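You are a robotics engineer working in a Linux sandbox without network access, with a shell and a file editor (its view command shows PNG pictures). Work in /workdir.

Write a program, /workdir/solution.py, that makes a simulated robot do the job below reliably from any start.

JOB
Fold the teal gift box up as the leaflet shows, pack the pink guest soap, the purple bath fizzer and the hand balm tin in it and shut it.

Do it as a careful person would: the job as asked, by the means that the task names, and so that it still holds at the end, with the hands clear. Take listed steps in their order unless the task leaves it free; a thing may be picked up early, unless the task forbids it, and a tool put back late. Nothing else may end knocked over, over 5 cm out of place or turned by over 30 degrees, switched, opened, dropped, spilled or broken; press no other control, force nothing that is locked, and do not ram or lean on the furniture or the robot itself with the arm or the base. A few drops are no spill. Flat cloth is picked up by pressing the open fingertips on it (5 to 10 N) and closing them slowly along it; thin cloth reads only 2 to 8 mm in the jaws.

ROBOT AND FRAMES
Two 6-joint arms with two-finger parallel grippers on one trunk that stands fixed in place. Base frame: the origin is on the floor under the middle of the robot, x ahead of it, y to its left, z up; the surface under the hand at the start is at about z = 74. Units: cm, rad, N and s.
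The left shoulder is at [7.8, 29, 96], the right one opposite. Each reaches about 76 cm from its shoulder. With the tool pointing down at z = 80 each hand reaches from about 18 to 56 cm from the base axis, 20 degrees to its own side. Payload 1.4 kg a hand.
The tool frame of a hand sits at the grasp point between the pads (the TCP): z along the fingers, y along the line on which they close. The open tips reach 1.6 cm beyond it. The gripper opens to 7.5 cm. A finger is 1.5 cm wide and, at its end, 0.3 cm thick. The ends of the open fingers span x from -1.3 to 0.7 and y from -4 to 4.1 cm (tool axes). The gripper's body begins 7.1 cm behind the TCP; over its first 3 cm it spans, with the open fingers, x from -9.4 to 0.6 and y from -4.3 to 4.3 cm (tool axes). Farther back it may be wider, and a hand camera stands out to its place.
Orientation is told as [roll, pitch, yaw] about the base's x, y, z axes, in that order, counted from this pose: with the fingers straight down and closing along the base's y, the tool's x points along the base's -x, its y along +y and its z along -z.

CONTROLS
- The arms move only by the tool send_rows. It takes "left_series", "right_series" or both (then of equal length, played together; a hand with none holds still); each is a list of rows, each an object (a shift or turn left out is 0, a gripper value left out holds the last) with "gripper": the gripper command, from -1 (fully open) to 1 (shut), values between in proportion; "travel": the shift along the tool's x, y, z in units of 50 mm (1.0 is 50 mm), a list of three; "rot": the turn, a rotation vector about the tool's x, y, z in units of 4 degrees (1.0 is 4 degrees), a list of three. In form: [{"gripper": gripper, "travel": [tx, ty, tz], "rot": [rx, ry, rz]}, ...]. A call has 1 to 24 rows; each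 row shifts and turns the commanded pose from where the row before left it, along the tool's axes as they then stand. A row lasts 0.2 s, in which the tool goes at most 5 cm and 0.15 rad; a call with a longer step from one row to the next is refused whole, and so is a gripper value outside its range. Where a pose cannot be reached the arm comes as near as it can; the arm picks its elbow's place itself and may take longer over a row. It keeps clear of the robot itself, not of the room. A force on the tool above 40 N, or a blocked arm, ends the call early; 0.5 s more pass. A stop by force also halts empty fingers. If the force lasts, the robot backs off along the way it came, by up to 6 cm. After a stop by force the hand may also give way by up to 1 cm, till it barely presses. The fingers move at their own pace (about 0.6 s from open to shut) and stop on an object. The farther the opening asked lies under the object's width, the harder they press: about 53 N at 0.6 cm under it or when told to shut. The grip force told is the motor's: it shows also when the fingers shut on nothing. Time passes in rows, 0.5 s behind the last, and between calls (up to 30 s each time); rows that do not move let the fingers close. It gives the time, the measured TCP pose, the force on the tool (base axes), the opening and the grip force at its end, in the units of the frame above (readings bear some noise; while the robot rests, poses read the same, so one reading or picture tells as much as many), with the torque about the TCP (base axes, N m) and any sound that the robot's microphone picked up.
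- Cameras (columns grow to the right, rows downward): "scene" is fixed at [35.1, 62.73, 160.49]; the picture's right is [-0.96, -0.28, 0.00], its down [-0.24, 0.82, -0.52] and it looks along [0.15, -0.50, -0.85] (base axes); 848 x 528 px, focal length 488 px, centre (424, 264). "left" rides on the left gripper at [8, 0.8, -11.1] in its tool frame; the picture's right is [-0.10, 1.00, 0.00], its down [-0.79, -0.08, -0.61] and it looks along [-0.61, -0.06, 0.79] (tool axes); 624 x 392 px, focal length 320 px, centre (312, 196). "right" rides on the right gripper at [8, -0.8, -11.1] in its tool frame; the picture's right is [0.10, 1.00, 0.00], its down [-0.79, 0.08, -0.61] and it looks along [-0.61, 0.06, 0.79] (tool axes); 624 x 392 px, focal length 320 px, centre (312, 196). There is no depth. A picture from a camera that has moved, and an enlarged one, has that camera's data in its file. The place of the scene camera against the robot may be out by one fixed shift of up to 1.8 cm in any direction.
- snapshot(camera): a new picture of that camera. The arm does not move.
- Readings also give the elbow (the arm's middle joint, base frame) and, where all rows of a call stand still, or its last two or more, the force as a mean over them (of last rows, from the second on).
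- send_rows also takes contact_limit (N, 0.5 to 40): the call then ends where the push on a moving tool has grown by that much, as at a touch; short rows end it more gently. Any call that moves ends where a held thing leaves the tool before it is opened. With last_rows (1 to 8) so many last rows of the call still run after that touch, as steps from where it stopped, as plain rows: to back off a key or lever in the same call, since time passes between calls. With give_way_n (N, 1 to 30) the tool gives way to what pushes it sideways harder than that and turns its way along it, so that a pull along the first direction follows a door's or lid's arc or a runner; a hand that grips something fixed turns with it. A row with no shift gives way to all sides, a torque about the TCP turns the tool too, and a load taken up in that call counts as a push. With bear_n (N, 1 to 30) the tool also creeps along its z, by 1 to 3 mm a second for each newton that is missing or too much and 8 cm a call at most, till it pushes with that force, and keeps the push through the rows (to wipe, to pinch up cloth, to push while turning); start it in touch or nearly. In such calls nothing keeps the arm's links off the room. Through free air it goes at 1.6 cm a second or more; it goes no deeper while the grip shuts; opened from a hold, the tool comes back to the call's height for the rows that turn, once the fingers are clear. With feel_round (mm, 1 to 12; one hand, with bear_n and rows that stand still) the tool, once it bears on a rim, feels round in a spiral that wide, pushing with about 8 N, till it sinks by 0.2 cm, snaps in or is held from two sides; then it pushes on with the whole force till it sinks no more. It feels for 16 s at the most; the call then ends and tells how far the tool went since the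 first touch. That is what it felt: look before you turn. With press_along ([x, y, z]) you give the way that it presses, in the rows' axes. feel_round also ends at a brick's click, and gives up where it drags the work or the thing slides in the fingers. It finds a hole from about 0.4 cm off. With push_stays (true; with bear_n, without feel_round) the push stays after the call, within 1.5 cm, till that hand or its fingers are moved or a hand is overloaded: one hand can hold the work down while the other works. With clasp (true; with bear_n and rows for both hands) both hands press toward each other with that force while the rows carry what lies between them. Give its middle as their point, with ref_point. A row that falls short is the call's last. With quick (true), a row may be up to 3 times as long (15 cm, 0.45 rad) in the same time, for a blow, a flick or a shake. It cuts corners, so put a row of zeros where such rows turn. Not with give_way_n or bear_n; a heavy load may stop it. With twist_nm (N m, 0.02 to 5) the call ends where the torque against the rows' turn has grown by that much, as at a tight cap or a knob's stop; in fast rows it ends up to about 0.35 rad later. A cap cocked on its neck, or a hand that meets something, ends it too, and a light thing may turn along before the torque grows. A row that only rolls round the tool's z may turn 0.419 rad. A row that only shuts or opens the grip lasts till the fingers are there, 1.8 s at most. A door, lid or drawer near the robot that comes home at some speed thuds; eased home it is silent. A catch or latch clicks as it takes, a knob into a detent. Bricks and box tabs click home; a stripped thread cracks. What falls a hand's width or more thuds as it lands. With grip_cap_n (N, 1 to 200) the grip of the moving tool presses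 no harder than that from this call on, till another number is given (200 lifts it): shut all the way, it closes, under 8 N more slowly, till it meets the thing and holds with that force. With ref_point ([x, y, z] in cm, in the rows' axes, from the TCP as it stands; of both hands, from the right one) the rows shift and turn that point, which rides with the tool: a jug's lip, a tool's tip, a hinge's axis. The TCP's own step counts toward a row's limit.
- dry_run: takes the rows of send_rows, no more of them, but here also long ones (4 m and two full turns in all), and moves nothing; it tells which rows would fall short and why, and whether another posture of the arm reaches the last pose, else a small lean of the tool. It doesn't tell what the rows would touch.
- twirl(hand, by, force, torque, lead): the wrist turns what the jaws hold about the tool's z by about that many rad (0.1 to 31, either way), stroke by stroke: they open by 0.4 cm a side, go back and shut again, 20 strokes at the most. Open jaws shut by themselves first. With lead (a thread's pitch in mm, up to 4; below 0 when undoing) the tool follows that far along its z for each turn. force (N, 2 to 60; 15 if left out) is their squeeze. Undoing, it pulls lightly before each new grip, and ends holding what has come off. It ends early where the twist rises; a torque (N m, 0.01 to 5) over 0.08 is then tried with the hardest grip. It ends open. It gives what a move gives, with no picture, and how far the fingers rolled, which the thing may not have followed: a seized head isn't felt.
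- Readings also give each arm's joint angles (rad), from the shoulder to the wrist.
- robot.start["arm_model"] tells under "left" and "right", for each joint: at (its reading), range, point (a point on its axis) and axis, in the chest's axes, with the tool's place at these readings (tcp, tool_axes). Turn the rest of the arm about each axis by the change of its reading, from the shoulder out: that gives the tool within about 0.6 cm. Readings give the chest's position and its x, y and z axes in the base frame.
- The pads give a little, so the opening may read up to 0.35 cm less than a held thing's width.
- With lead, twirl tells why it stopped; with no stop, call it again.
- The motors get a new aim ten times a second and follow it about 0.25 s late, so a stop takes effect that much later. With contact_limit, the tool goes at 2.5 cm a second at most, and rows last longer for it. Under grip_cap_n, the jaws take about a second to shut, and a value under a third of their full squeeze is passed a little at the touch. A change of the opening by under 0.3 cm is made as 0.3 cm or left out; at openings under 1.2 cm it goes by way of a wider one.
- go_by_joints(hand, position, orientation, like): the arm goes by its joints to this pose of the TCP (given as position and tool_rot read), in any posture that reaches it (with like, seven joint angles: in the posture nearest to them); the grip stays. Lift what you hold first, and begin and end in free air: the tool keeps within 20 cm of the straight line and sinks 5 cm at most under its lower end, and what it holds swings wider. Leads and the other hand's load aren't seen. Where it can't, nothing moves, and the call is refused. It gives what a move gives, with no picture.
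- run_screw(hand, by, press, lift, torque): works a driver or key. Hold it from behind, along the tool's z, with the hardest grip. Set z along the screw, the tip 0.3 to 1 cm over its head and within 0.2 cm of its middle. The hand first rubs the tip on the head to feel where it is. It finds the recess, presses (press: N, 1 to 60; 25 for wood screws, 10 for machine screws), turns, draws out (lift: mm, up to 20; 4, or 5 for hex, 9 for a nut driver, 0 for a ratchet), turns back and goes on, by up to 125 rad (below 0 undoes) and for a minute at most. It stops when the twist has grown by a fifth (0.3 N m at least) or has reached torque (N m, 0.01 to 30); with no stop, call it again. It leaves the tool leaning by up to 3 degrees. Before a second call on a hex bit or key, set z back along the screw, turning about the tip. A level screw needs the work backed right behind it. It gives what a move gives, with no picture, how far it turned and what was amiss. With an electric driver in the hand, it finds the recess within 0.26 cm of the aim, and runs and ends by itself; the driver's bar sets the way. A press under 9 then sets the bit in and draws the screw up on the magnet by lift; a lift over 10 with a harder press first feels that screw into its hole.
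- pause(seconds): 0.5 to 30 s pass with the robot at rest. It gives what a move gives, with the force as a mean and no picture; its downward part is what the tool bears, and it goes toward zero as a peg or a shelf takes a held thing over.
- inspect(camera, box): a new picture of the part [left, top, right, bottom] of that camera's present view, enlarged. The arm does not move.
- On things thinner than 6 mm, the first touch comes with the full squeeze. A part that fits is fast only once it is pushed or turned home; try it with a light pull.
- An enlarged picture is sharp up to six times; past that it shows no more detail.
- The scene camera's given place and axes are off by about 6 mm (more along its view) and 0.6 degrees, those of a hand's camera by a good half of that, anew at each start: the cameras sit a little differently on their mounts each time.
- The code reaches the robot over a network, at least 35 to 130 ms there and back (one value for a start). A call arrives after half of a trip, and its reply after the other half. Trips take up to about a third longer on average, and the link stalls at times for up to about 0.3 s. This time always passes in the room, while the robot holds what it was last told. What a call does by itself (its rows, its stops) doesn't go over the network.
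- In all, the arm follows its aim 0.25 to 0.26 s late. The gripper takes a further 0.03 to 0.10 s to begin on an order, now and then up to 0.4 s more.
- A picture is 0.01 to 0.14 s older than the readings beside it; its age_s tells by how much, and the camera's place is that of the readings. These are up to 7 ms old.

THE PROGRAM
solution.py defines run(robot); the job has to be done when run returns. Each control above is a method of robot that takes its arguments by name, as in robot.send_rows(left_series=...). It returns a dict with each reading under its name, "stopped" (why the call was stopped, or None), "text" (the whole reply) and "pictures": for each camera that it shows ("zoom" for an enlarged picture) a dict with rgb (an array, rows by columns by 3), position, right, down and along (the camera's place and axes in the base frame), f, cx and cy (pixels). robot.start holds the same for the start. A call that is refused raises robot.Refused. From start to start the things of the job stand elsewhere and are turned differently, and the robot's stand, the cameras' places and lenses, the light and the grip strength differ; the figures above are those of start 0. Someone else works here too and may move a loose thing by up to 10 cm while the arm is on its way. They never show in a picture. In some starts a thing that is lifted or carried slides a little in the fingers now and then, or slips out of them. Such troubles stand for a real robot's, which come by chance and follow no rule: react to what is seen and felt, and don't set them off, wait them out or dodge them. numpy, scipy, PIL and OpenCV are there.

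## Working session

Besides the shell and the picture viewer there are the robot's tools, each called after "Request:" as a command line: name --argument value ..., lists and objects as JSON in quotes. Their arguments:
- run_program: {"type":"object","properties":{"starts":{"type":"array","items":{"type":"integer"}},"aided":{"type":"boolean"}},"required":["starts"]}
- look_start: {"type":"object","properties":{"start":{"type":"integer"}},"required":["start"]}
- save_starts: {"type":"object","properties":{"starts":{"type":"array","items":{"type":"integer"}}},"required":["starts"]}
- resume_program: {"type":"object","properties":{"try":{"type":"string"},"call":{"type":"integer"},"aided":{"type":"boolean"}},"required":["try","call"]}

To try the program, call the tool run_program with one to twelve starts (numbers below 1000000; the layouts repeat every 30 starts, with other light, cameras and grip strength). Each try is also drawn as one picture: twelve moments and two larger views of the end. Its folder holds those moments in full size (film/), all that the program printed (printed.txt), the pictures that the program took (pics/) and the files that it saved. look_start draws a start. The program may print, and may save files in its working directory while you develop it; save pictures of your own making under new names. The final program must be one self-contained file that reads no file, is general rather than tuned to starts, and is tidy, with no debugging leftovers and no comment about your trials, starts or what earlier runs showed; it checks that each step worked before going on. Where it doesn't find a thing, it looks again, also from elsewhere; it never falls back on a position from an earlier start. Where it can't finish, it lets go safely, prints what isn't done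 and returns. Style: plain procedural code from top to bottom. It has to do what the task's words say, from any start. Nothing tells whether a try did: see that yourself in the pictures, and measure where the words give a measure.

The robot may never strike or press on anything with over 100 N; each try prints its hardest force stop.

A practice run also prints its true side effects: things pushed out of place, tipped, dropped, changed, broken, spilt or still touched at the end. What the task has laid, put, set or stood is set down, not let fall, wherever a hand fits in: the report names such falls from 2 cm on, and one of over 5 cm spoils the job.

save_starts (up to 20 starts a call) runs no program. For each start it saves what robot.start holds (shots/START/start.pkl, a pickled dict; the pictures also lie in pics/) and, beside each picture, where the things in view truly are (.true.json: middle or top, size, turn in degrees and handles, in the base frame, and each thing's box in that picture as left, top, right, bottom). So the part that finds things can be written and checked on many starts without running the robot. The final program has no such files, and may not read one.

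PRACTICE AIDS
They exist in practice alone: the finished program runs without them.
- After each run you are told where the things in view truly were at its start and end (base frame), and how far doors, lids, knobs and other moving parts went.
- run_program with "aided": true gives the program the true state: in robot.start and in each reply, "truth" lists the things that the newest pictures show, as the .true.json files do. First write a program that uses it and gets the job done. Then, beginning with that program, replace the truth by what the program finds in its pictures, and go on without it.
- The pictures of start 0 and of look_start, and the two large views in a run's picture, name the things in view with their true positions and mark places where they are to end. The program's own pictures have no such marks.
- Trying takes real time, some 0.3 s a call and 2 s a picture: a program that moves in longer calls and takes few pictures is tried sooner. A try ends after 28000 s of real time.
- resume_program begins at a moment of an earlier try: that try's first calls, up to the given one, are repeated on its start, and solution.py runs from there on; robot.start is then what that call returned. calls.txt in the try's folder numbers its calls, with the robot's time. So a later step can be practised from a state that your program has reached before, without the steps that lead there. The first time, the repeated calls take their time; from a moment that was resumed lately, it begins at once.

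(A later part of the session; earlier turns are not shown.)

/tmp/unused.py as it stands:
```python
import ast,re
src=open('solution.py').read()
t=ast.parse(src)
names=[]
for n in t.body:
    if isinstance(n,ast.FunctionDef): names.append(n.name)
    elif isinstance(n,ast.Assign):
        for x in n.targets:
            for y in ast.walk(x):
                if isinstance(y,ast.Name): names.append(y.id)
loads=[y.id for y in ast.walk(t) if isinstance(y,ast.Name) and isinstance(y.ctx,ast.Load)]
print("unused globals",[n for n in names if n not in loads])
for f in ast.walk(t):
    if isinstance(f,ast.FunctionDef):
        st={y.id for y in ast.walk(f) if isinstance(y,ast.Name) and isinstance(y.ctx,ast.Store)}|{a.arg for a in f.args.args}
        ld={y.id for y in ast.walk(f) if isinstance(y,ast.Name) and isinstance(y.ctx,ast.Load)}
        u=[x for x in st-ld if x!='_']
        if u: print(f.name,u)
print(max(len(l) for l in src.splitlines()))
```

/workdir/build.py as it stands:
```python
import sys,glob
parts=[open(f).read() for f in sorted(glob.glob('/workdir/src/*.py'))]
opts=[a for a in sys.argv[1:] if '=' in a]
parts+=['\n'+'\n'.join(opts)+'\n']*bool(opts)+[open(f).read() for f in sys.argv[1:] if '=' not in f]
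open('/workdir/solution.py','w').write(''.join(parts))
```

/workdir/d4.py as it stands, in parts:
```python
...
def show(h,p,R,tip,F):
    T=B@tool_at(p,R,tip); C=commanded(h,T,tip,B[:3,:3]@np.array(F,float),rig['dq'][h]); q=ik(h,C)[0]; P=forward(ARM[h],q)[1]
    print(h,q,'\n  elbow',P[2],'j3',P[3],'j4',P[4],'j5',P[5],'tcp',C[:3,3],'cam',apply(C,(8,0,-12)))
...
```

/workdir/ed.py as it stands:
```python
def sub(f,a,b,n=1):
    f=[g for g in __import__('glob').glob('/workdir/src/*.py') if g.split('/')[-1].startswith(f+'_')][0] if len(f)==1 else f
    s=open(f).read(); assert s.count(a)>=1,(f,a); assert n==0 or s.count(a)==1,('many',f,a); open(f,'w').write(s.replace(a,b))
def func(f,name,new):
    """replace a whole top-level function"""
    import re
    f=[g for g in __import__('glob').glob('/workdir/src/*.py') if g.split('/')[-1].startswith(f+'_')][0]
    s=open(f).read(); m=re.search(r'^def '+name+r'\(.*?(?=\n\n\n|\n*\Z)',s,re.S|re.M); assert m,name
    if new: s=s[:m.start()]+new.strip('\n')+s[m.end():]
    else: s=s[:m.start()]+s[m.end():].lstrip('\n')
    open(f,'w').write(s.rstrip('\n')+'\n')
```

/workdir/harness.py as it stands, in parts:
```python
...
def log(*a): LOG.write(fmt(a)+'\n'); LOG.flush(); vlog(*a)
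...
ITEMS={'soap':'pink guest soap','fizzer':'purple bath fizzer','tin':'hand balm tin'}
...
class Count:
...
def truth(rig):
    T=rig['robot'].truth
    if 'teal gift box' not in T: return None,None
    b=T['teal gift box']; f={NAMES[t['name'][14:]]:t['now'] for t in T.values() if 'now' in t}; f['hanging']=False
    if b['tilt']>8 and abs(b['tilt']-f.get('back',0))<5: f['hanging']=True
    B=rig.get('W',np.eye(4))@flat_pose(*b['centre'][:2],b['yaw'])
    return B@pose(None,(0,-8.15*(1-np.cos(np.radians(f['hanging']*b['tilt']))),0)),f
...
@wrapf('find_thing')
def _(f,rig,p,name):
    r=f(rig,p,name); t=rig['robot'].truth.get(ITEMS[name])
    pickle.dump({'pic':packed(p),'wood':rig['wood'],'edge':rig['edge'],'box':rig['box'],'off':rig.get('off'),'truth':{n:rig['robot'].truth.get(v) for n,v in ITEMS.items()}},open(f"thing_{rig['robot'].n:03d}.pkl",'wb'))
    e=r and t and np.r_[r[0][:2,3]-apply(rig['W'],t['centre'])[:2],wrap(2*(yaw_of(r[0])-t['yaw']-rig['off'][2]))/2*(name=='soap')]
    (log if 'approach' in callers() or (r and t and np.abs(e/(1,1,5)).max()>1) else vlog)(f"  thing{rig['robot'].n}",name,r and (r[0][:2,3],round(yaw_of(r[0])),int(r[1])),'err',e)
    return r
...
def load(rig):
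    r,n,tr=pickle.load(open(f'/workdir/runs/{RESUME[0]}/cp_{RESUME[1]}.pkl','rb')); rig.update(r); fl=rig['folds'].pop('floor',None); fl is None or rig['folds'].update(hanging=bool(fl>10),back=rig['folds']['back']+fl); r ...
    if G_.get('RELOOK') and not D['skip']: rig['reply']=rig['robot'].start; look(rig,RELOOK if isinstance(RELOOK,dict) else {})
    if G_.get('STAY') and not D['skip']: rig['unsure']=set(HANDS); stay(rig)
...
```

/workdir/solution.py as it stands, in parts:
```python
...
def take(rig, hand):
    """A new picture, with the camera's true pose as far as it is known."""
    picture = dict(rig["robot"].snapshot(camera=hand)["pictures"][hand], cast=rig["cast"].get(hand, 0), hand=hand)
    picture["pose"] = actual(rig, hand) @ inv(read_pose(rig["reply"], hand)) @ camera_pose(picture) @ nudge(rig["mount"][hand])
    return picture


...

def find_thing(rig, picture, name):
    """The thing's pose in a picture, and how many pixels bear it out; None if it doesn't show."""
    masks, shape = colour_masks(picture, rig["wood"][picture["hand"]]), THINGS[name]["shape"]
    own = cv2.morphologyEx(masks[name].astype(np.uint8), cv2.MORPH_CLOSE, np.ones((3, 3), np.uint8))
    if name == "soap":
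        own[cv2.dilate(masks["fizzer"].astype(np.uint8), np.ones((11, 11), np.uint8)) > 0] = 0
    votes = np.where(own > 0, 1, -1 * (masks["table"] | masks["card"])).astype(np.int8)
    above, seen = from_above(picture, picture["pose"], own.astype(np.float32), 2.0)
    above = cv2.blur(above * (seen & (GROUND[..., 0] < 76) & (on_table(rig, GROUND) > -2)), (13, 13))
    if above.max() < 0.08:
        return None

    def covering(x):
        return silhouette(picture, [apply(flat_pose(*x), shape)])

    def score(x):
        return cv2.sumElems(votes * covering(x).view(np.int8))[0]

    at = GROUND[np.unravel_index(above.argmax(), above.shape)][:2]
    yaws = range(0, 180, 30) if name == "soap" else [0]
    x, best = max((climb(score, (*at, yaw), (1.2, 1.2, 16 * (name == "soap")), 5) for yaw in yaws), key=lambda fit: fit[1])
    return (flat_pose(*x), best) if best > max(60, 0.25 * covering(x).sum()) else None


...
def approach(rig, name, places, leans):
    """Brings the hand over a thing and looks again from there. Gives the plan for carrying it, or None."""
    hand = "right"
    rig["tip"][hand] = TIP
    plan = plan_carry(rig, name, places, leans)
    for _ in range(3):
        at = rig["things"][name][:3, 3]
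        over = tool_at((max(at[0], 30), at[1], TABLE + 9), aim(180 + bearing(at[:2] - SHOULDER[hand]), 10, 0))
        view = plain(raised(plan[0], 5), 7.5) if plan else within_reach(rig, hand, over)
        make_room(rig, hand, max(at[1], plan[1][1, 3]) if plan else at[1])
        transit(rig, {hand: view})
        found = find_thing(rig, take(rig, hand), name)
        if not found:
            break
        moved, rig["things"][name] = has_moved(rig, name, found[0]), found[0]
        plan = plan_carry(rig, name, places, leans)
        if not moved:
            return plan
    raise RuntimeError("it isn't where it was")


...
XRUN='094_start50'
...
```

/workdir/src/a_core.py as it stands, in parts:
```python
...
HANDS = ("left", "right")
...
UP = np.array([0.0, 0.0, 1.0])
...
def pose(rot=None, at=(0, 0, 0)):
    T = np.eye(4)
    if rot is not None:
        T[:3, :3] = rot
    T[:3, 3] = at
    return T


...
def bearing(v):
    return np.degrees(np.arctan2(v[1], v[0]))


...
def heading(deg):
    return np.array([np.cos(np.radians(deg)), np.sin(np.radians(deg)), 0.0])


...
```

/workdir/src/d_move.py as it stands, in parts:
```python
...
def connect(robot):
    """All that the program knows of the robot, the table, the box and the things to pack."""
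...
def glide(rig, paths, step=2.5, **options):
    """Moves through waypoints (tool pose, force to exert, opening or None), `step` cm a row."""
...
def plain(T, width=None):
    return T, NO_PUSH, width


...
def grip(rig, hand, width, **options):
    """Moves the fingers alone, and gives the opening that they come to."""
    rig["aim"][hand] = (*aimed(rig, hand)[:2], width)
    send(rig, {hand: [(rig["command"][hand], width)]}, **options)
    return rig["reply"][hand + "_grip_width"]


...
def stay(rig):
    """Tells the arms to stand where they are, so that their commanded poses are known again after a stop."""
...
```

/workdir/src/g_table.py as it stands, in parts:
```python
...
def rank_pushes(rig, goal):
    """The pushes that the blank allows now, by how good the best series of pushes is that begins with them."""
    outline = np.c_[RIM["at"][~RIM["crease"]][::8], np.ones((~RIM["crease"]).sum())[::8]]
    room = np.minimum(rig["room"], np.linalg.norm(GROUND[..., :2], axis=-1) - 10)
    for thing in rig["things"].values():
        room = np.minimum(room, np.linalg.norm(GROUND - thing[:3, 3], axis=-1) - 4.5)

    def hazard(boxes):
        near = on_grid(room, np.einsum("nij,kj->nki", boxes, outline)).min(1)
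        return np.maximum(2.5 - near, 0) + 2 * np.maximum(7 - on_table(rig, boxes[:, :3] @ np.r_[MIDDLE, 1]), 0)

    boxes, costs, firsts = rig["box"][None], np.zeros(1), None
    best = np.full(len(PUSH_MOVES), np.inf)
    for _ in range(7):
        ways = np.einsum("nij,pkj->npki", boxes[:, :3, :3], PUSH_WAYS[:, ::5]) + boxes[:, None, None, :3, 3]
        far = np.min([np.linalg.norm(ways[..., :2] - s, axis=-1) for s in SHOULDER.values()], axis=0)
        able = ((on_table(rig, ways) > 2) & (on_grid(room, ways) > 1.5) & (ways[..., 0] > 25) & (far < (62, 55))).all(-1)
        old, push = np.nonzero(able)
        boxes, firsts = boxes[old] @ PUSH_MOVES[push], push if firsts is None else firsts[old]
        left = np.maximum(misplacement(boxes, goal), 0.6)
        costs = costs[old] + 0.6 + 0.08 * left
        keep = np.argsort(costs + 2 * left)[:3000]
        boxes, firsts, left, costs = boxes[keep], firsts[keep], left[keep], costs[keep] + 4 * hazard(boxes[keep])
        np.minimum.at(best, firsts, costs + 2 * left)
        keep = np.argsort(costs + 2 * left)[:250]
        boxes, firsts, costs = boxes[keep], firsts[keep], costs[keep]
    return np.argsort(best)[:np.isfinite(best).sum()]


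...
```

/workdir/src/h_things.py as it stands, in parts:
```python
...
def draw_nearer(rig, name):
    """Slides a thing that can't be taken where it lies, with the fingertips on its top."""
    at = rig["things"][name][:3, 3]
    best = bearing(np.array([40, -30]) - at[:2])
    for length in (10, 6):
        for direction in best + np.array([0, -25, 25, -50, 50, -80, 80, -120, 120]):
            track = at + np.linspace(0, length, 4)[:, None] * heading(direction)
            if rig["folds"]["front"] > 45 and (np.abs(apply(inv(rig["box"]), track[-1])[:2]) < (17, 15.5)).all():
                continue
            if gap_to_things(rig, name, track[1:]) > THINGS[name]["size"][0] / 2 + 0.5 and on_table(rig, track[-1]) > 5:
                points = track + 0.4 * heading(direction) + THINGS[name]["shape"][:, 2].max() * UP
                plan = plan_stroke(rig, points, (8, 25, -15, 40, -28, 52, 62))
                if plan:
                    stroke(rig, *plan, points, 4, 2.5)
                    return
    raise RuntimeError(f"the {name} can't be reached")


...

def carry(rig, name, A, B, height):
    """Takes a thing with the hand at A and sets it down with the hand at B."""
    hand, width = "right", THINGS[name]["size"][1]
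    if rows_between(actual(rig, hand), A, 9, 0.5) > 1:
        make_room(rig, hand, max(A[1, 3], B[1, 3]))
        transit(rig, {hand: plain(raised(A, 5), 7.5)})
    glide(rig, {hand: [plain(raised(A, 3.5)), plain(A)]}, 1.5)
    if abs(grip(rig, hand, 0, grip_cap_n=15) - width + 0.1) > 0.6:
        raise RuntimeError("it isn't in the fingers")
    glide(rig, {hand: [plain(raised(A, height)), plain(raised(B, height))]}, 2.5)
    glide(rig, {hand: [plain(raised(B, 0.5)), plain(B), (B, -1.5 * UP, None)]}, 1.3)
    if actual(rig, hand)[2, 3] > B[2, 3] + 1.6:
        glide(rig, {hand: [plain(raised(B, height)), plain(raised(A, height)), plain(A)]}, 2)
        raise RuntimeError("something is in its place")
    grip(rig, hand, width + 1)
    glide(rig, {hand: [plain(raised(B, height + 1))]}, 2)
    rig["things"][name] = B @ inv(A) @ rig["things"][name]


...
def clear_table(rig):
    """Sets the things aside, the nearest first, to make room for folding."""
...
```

```bash
cd /workdir; cat > /tmp/e.py <<'E'
from ed import *
sub('h','''    """Slides a thing that can't be taken where it lies, with the fingertips on its top."""''','''    """Slides a thing that can't be taken where it lies, with the fingertips on the rear of its top, so that it doesn't tip."""''')
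sub('h','points = track + 0.4 * heading(direction) +','points = track - heading(direction) +')
sub('h','''def carry(rig, name, A, B, height):''','''def lay_flat(rig, T):
    """Tips over a thing that stands on its edge between the fingers of the hand at T."""
    away = heading(bearing(T[:3, 1] * np.sign(T[0, 1])))
    grip(rig, "right", 7.5)
    glide(rig, {"right": [plain(pose(None, s * away + z * UP) @ T) for s, z in ((0, 3.4), (5.5, 3.4), (5.5, 6))]}, 1)


def carry(rig, name, A, B, height):''')
sub('h','''    if abs(grip(rig, hand, 0, grip_cap_n=15) - width + 0.1) > 0.6:
''','''    held = grip(rig, hand, 0, grip_cap_n=15)
    if 1.6 < held < 2.8:
        lay_flat(rig, A)
        raise RuntimeError("it stood on its edge")
    if abs(held - width + 0.1) > 0.6:
''')
sub('h','    for _ in range(7):\n        if arrived','    for _ in range(9):\n        if arrived')
E
PYTHONPATH=. python3 /tmp/e.py
cat > exp/x_clear.py <<'E'

def run(robot):
    robot=Count(robot); rig=connect(robot); rep=rig['reply']; cmd=rig['command']; wid=rig['width']
    r,n,tr=pickle.load(open(f'/workdir/runs/{XRUN}/cp_1.0.pkl','rb')); rig.update(r); rig.update(reply=rep,command=cmd,width=wid,aim={})
    rig['unsure']=set(HANDS); stay(rig)
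    clear_table(rig)
    log([(n,robot.truth[v]['centre'],robot.truth[v]['tilt']) for n,v in ITEMS.items()])
E
python3 build.py "XRUN='094_start50'" harness.py exp/x_clear.py
```

```text
(no output)
```

Request:
resume_program --try "094_start50" --call 98 --aided true

```text
start 50: the program ran to its end; ended at 311 s after 56 calls; force stops 0; side effects: none; picture: runs/098_start50/film.png
truly, at the start (base frame, cm): teal gift box middle [41.7, 17.9, 74.1], turned -4.0 degrees; pink guest soap middle [69.2, -14.9, 75.2], turned -91.0 degrees; teal gift box inside top [41.7, 18.0, 74.3], turned -4.0 degrees; purple bath fizzer middle [50.2, -19.8, 75.1], turned -136.0 degrees; hand balm tin middle [59.8, -9.0, 75.0], turned -117.0 degrees; teal gift box left side middle [29.4, 18.8, 74.1], turned to 0.0 degrees (shut 90.0, open 0.0); teal gift box left front ear middle [28.6, 8.0, 74.1], turned to -0.0 degrees (shut 90.0, open 0.0); teal gift box front wall middle [40.9, 7.1, 74.1], turned to -0.0 degrees (shut 90.0, open 0.0); teal gift box wall top middle [40.7, 4.1, 74.1], turned to -0.0 degrees (shut 90.0, open 0.0); teal gift box left back ear middle [30.2, 29.5, 74.1], turned to 0.0 degrees (shut 90.0, open 0.0); teal gift box inner wall middle [40.5, 1.1, 74.1], turned to -0.0 degrees (shut 90.0, open 0.0); teal gift box back wall middle [42.5, 28.7, 74.1], turned to -0.0 degrees (shut 90.0, open 0.0); teal gift box right side middle [54.0, 17.0, 74.1], turned to 0.0 degrees (shut 90.0, open 0.0); teal gift box right front ear middle [53.2, 6.2, 74.1], turned to -0.0 degrees (shut 90.0, open 0.0); teal gift box left lid wing middle [32.1, 40.1, 74.1], turned to 0.0 degrees (shut 90.0, open 0.0); teal gift box lid middle [43.2, 38.9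, 74.1], turned to 0.0 degrees (shut 90.0, open 0.0)
truly, at the end (base frame, cm): teal gift box middle [41.7, 17.9, 74.1], turned -4.0 degrees; pink guest soap middle [59.0, -37.7, 75.2], turned 0.0 degrees; teal gift box inside top [41.7, 18.0, 74.3], turned -4.0 degrees; purple bath fizzer middle [40.9, -37.7, 75.1], turned -143.0 degrees; hand balm tin middle [48.6, -37.5, 75.0], turned -127.0 degrees; teal gift box left side middle [29.4, 18.8, 74.1], turned to 0.0 degrees (shut 90.0, open 0.0); teal gift box left back ear middle [30.2, 29.5, 74.1], turned to 0.0 degrees (shut 90.0, open 0.0); teal gift box left front ear middle [28.6, 8.0, 74.1], turned to -0.0 degrees (shut 90.0, open 0.0); teal gift box back wall middle [42.5, 28.7, 74.1], turned to -0.0 degrees (shut 90.0, open 0.0); teal gift box left lid wing middle [32.1, 40.1, 74.1], turned to 0.0 degrees (shut 90.0, open 0.0); teal gift box front wall middle [40.9, 7.1, 74.1], turned to -0.0 degrees (shut 90.0, open 0.0); teal gift box wall top middle [40.7, 4.1, 74.1], turned to -0.0 degrees (shut 90.0, open 0.0); teal gift box lid middle [43.2, 38.9, 74.1], turned to 0.0 degrees (shut 90.0, open 0.0); teal gift box inner wall middle [40.5, 1.1, 74.1], turned to -0.0 degrees (shut 90.0, open 0.0); teal gift box right side middle [54.0, 17.0, 74.1], turned to 0.0 degrees (shut 90.0, open 0.0); teal gift box right back ear middle [54.7, 27.7, 74.1], turned to 0.0 degrees (shut 90.0, open 0.0)
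truly, parts that move: teal gift box left side turns from 90 (shut) to 0 (open) degrees: 0 at the start, 0 to 0 on the way, 0 at the end; teal gift box left front ear turns from 90 (shut) to 0 (open) degrees: -0 at the start, -0 to -0 on the way, -0 at the end; teal gift box front wall turns from 90 (shut) to 0 (open) degrees: -0 at the start, -0 to -0 on the way, -0 at the end; teal gift box wall top turns from 90 (shut) to 0 (open) degrees: -0 at the start, -0 to -0 on the way, -0 at the end; teal gift box left back ear turns from 90 (shut) to 0 (open) degrees: 0 at the start, 0 to 0 on the way, 0 at the end; teal gift box inner wall turns from 90 (shut) to 0 (open) degrees: -0 at the start, -0 to -0 on the way, -0 at the end; teal gift box back wall turns from 90 (shut) to 0 (open) degrees: -0 at the start, -0 to -0 on the way, -0 at the end; teal gift box right side turns from 90 (shut) to 0 (open) degrees: 0 at the start, 0 to 0 on the way, 0 at the end
Trouble with the soap: it isn't where it was.
Trouble with the soap: it isn't where it was.
Trouble with the soap: it stood on its edge.
```

Request:
resume_program --try "094_start50" --call 71 --aided true

```text
start 50: the program ran to its end; ended at 211 s after 30 calls; force stops 0; side effects: none; picture: runs/099_start50/film.png
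truly, at the start (base frame, cm): teal gift box middle [41.7, 17.9, 74.1], turned -4.0 degrees; pink guest soap middle [69.2, -14.9, 75.2], turned -91.0 degrees; teal gift box inside top [41.7, 18.0, 74.3], turned -4.0 degrees; purple bath fizzer middle [50.2, -19.8, 75.1], turned -136.0 degrees; hand balm tin middle [59.8, -9.0, 75.0], turned -117.0 degrees; teal gift box left side middle [29.4, 18.8, 74.1], turned to 0.0 degrees (shut 90.0, open 0.0); teal gift box left front ear middle [28.6, 8.0, 74.1], turned to -0.0 degrees (shut 90.0, open 0.0); teal gift box front wall middle [40.9, 7.1, 74.1], turned to -0.0 degrees (shut 90.0, open 0.0); teal gift box wall top middle [40.7, 4.1, 74.1], turned to -0.0 degrees (shut 90.0, open 0.0); teal gift box left back ear middle [30.2, 29.5, 74.1], turned to 0.0 degrees (shut 90.0, open 0.0); teal gift box inner wall middle [40.5, 1.1, 74.1], turned to -0.0 degrees (shut 90.0, open 0.0); teal gift box back wall middle [42.5, 28.7, 74.1], turned to -0.0 degrees (shut 90.0, open 0.0); teal gift box right side middle [54.0, 17.0, 74.1], turned to 0.0 degrees (shut 90.0, open 0.0); teal gift box right front ear middle [53.2, 6.2, 74.1], turned to -0.0 degrees (shut 90.0, open 0.0); teal gift box left lid wing middle [32.1, 40.1, 74.1], turned to 0.0 degrees (shut 90.0, open 0.0); teal gift box lid middle [43.2, 38.9, 74.1], turned to 0.0 degrees (shut 90.0, open 0.0)
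truly, at the end (base frame, cm): teal gift box middle [41.7, 17.9, 74.1], turned -4.0 degrees; pink guest soap middle [58.9, -37.4, 75.2], turned -180.0 degrees; teal gift box inside top [41.7, 18.0, 74.3], turned -4.0 degrees; purple bath fizzer middle [40.9, -37.7, 75.1], turned -143.0 degrees; hand balm tin middle [48.6, -37.5, 75.0], turned -127.0 degrees; teal gift box left back ear middle [30.2, 29.5, 74.1], turned to 0.0 degrees (shut 90.0, open 0.0); teal gift box left lid wing middle [32.1, 40.1, 74.1], turned to 0.0 degrees (shut 90.0, open 0.0); teal gift box back wall middle [42.5, 28.7, 74.1], turned to -0.0 degrees (shut 90.0, open 0.0); teal gift box lid middle [43.2, 38.9, 74.1], turned to 0.0 degrees (shut 90.0, open 0.0); teal gift box left side middle [29.4, 18.8, 74.1], turned to 0.0 degrees (shut 90.0, open 0.0); teal gift box lid flap middle [44.0, 48.7, 74.1], turned to 0.0 degrees (shut 90.0, open 0.0); teal gift box right lid wing middle [54.5, 38.4, 74.1], turned to 0.0 degrees (shut 90.0, open 0.0); teal gift box left front ear middle [28.6, 8.0, 74.1], turned to -0.0 degrees (shut 90.0, open 0.0); teal gift box right back ear middle [54.7, 27.7, 74.1], turned to 0.0 degrees (shut 90.0, open 0.0); teal gift box front wall middle [40.9, 7.1, 74.1], turned to -0.0 degrees (shut 90.0, open 0.0); teal gift box right side middle [54.0, 17.0, 74.1], turned to 0.0 degrees (shut 90.0, open 0.0)
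truly, parts that move: teal gift box left side turns from 90 (shut) to 0 (open) degrees: 0 at the start, 0 to 0 on the way, 0 at the end; teal gift box left front ear turns from 90 (shut) to 0 (open) degrees: -0 at the start, -0 to -0 on the way, -0 at the end; teal gift box front wall turns from 90 (shut) to 0 (open) degrees: -0 at the start, -0 to -0 on the way, -0 at the end; teal gift box wall top turns from 90 (shut) to 0 (open) degrees: -0 at the start, -0 to -0 on the way, -0 at the end; teal gift box left back ear turns from 90 (shut) to 0 (open) degrees: 0 at the start, 0 to 0 on the way, 0 at the end; teal gift box inner wall turns from 90 (shut) to 0 (open) degrees: -0 at the start, -0 to -0 on the way, -0 at the end; teal gift box back wall turns from 90 (shut) to 0 (open) degrees: -0 at the start, -0 to -0 on the way, -0 at the end; teal gift box right side turns from 90 (shut) to 0 (open) degrees: 0 at the start, 0 to 0 on the way, 0 at the end
```

```bash
cd /workdir; for r in $(ls -d runs/* | tail -2); do echo $r; cat $r/steps.txt | grep -v "fizzer\|tin " | cut -c1-160; tail -1 $r/log.txt; done
```

```text
runs/098_start50
CP 1.0 call 2 t210 clear_table
 thing4 soap (array([62.8, -17.5]), 90, 924) err [1.8 -0. 1.2]
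 thing6 soap (array([63.1, -17.7]), 86, 695) err [2.2 -0.2 -2.8]
 thing8 soap (array([62.2, -17.9]), 90, 4078) err [1.2 -0.3 1.2]
 stroke right [63.1 -17.4] [54.3 -22.2] lean 25
 227 stroke:6 R[12.5 -40.5 -0.2] F[-0.1 -0. 0.5] box[0. 0.] 0 t0 
 228 stroke:8 R[12.4 -40.6 4.4] F[-0.6 -0.1 1.7] box[0. 0.] 0 t0 
 thing13 soap (array([50.1, -21.5]), 86, 1434) err [1.1 -0.2 -0.8]
 thing15 soap None err None
!! Trouble with the soap: it isn't where it was.
 240 retreat:2 R[11.5 -41.6 13.] F[-0.2 -0. 1.1] box[0. 0.] 0 t0 
 look20 [41.1 18.1] -4 ag0.99 err[-0.1 0.] -0.0
 thing22 soap (array([50.1, -21.7]), 86, 1406) err [1.1 -0.4 -0.8]
 thing24 soap None err None
!! Trouble with the soap: it isn't where it was.
 254 retreat:2 R[11.8 -41.7 13.] F[-0.4 -0.2 1.7] box[0.1 0.] 0 t0 
 look29 [41.1 18.1] -4 ag0.99 err[-0.1 0.] -0.0
 thing31 soap (array([50.1, -21.8]), 86, 1388) err [1.1 -0.5 -0.8]
 thing33 soap (array([48.9, -19.5]), 104, 2697) err [-0.2 1.8 17.2]
 274 carry:6 R[10.7 -37.4 1.1] F[0.6 -0.1 -1.2] box[0.1 0.] 0 t0 
 grip right 2.38
 283 lay_flat:4 R[15.7 -35.7 6.1] F[-0.4 0.1 1.7] box[0.1 0.] 0 t0 
!! Trouble with the soap: it stood on its edge.
 285 retreat:2 R[14.9 -32.9 13.5] F[0.3 0.2 -0.] box[0.1 0.] 0 t0 
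 look44 [41.1 18.1] -4 ag0.99 err[-0.1 0.] -0.2
 thing46 soap (array([52.5, -20.8]), -79, 1217) err [-0.9 -0.4 0.2]
 thing48 soap (array([53.1, -20.1]), -80, 9478) err [-0.3 0.3 -0.8]
 297 carry:6 R[15. -37.6 1.] F[0.4 -0.1 -0.7] box[0.1 0.] 0 t0 
 grip right 5.0
 303 carry:13 R[21.1 -54.7 4.] F[-0.3 0.2 0.6] box[0.1 0.] 0 t0 
 305 carry:14 R[21.1 -54.7 0.8] F[0.8 0.2 -2.1] box[0.1 0.] 0 t0 
 307 carry:19 R[21.5 -54.7 4.7] F[0.2 0.1 1.2] box[0.1 0.] 0 t0 
 thing56 soap (array([56.9, -38.]), 1, 926) err [-1.4 -0.5 1.2]
[('soap', [59.0, -37.7, 75.2], 0), ('fizzer', [40.9, -37.7, 75.1], 0), ('tin', [48.6, -37.5, 75.0], 0)]
runs/099_start50
CP 1.0 call 2 t148 clear_table
 thing4 soap (array([66.7, -15.4]), 87, 766) err [-1.6 -0.3 -0.8]
 thing6 soap (array([67.7, -15.1]), 87, 835) err [-0.6 0.1 -0.8]
 thing8 soap (array([67.2, -15.6]), 89, 2402) err [-1.1 -0.5 1.2]
 stroke right [68.1 -15.2] [59.3 -19.8] lean 40
 166 stroke:6 R[20.7 -36.6 2.3] F[-1.5 -0.9 -4.3] box[0. 0.] 0 t0 
 167 stroke:8 R[20.6 -36.7 6.9] F[-1.2 -0.3 1.5] box[0. 0.] 0 t0 
 thing13 soap (array([58.8, -19.1]), 90, 1023) err [-1.1 0.1 2.2]
 thing15 soap (array([59.3, -19.8]), 88, 4860) err [-0.6 -0.6 0.2]
 stroke right [60.2 -19.3] [51.3 -24.] lean 8
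 185 stroke:6 R[12.6 -41.5 2.1] F[-1.3 -0.9 -3.5] box[0. 0.] 0 t0 
 186 stroke:8 R[12.5 -41.4 6.7] F[-0.3 -0.5 1.2] box[0. 0.] 0 t0 
 thing20 soap (array([50.2, -23.9]), 89, 1293) err [-0.7 -0.1 1.2]
 thing22 soap (array([51.1, -24.8]), 89, 9629) err [0.1 -1. 1.2]
 197 carry:6 R[13. -41.9 1.] F[-0.1 0.3 -0.5] box[0. 0.] 0 t0 
 grip right 4.97
 202 carry:13 R[20.8 -54.5 4.1] F[-0.3 -0. 0.5] box[0. 0.] 0 t0 
 204 carry:14 R[20.8 -54.4 0.9] F[0.3 -0.1 -2.2] box[0. 0.] 0 t0 
 207 carry:19 R[21. -54.4 4.7] F[-0.5 -0.2 1.6] box[0. 0.] 0 t0 
 thing30 soap (array([57.1, -37.7]), 1, 917) err [-1.2 -0.5 1.2]
[('soap', [58.9, -37.4, 75.2], 0), ('fizzer', [40.9, -37.7, 75.1], 0), ('tin', [48.6, -37.5, 75.0], 0)]
```

```bash
cd /workdir; cat > /tmp/e.py <<'E'
from ed import *
sub('h','''def find_thing(rig, picture, name):
    """The thing's pose in a picture, and how many pixels bear it out; None if it doesn't show."""''','''def find_thing(rig, picture, name, share=0.25):
    """The thing's pose in a picture, and how many pixels bear it out; None if less than that share of it does."""''')
sub('h','max(60, 0.25 * covering(x).sum())','max(60, share * covering(x).sum())')
sub('h','found = find_thing(rig, take(rig, hand), name)\n','found = find_thing(rig, take(rig, hand), name, 0.15)\n')
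E
PYTHONPATH=. python3 /tmp/e.py
sed -i 's/^def _(f,rig,p,name):/def _(f,rig,p,name,*a):/; s/r=f(rig,p,name); t=/r=f(rig,p,name,*a); t=/' harness.py
grep -n "found\[1\]\|find_thing(" src/*.py; python3 build.py; python3 /tmp/unused.py; python3 -m pyflakes solution.py 2>/dev/null; wc solution.py; cp solution.py old/clean_100.py
```

```text
src/d_move.py:127:        if best is None or found[1] < best[1] - 0.05:
src/d_move.py:129:        if found[1] < 0.05:
src/h_things.py:19:def find_thing(rig, picture, name, share=0.25):
src/h_things.py:56:            found = find_thing(rig, picture, name)
src/h_things.py:143:        found = find_thing(rig, take(rig, hand), name, 0.15)
unused globals ['run']
139
 1819 11781 88659 solution.py
```

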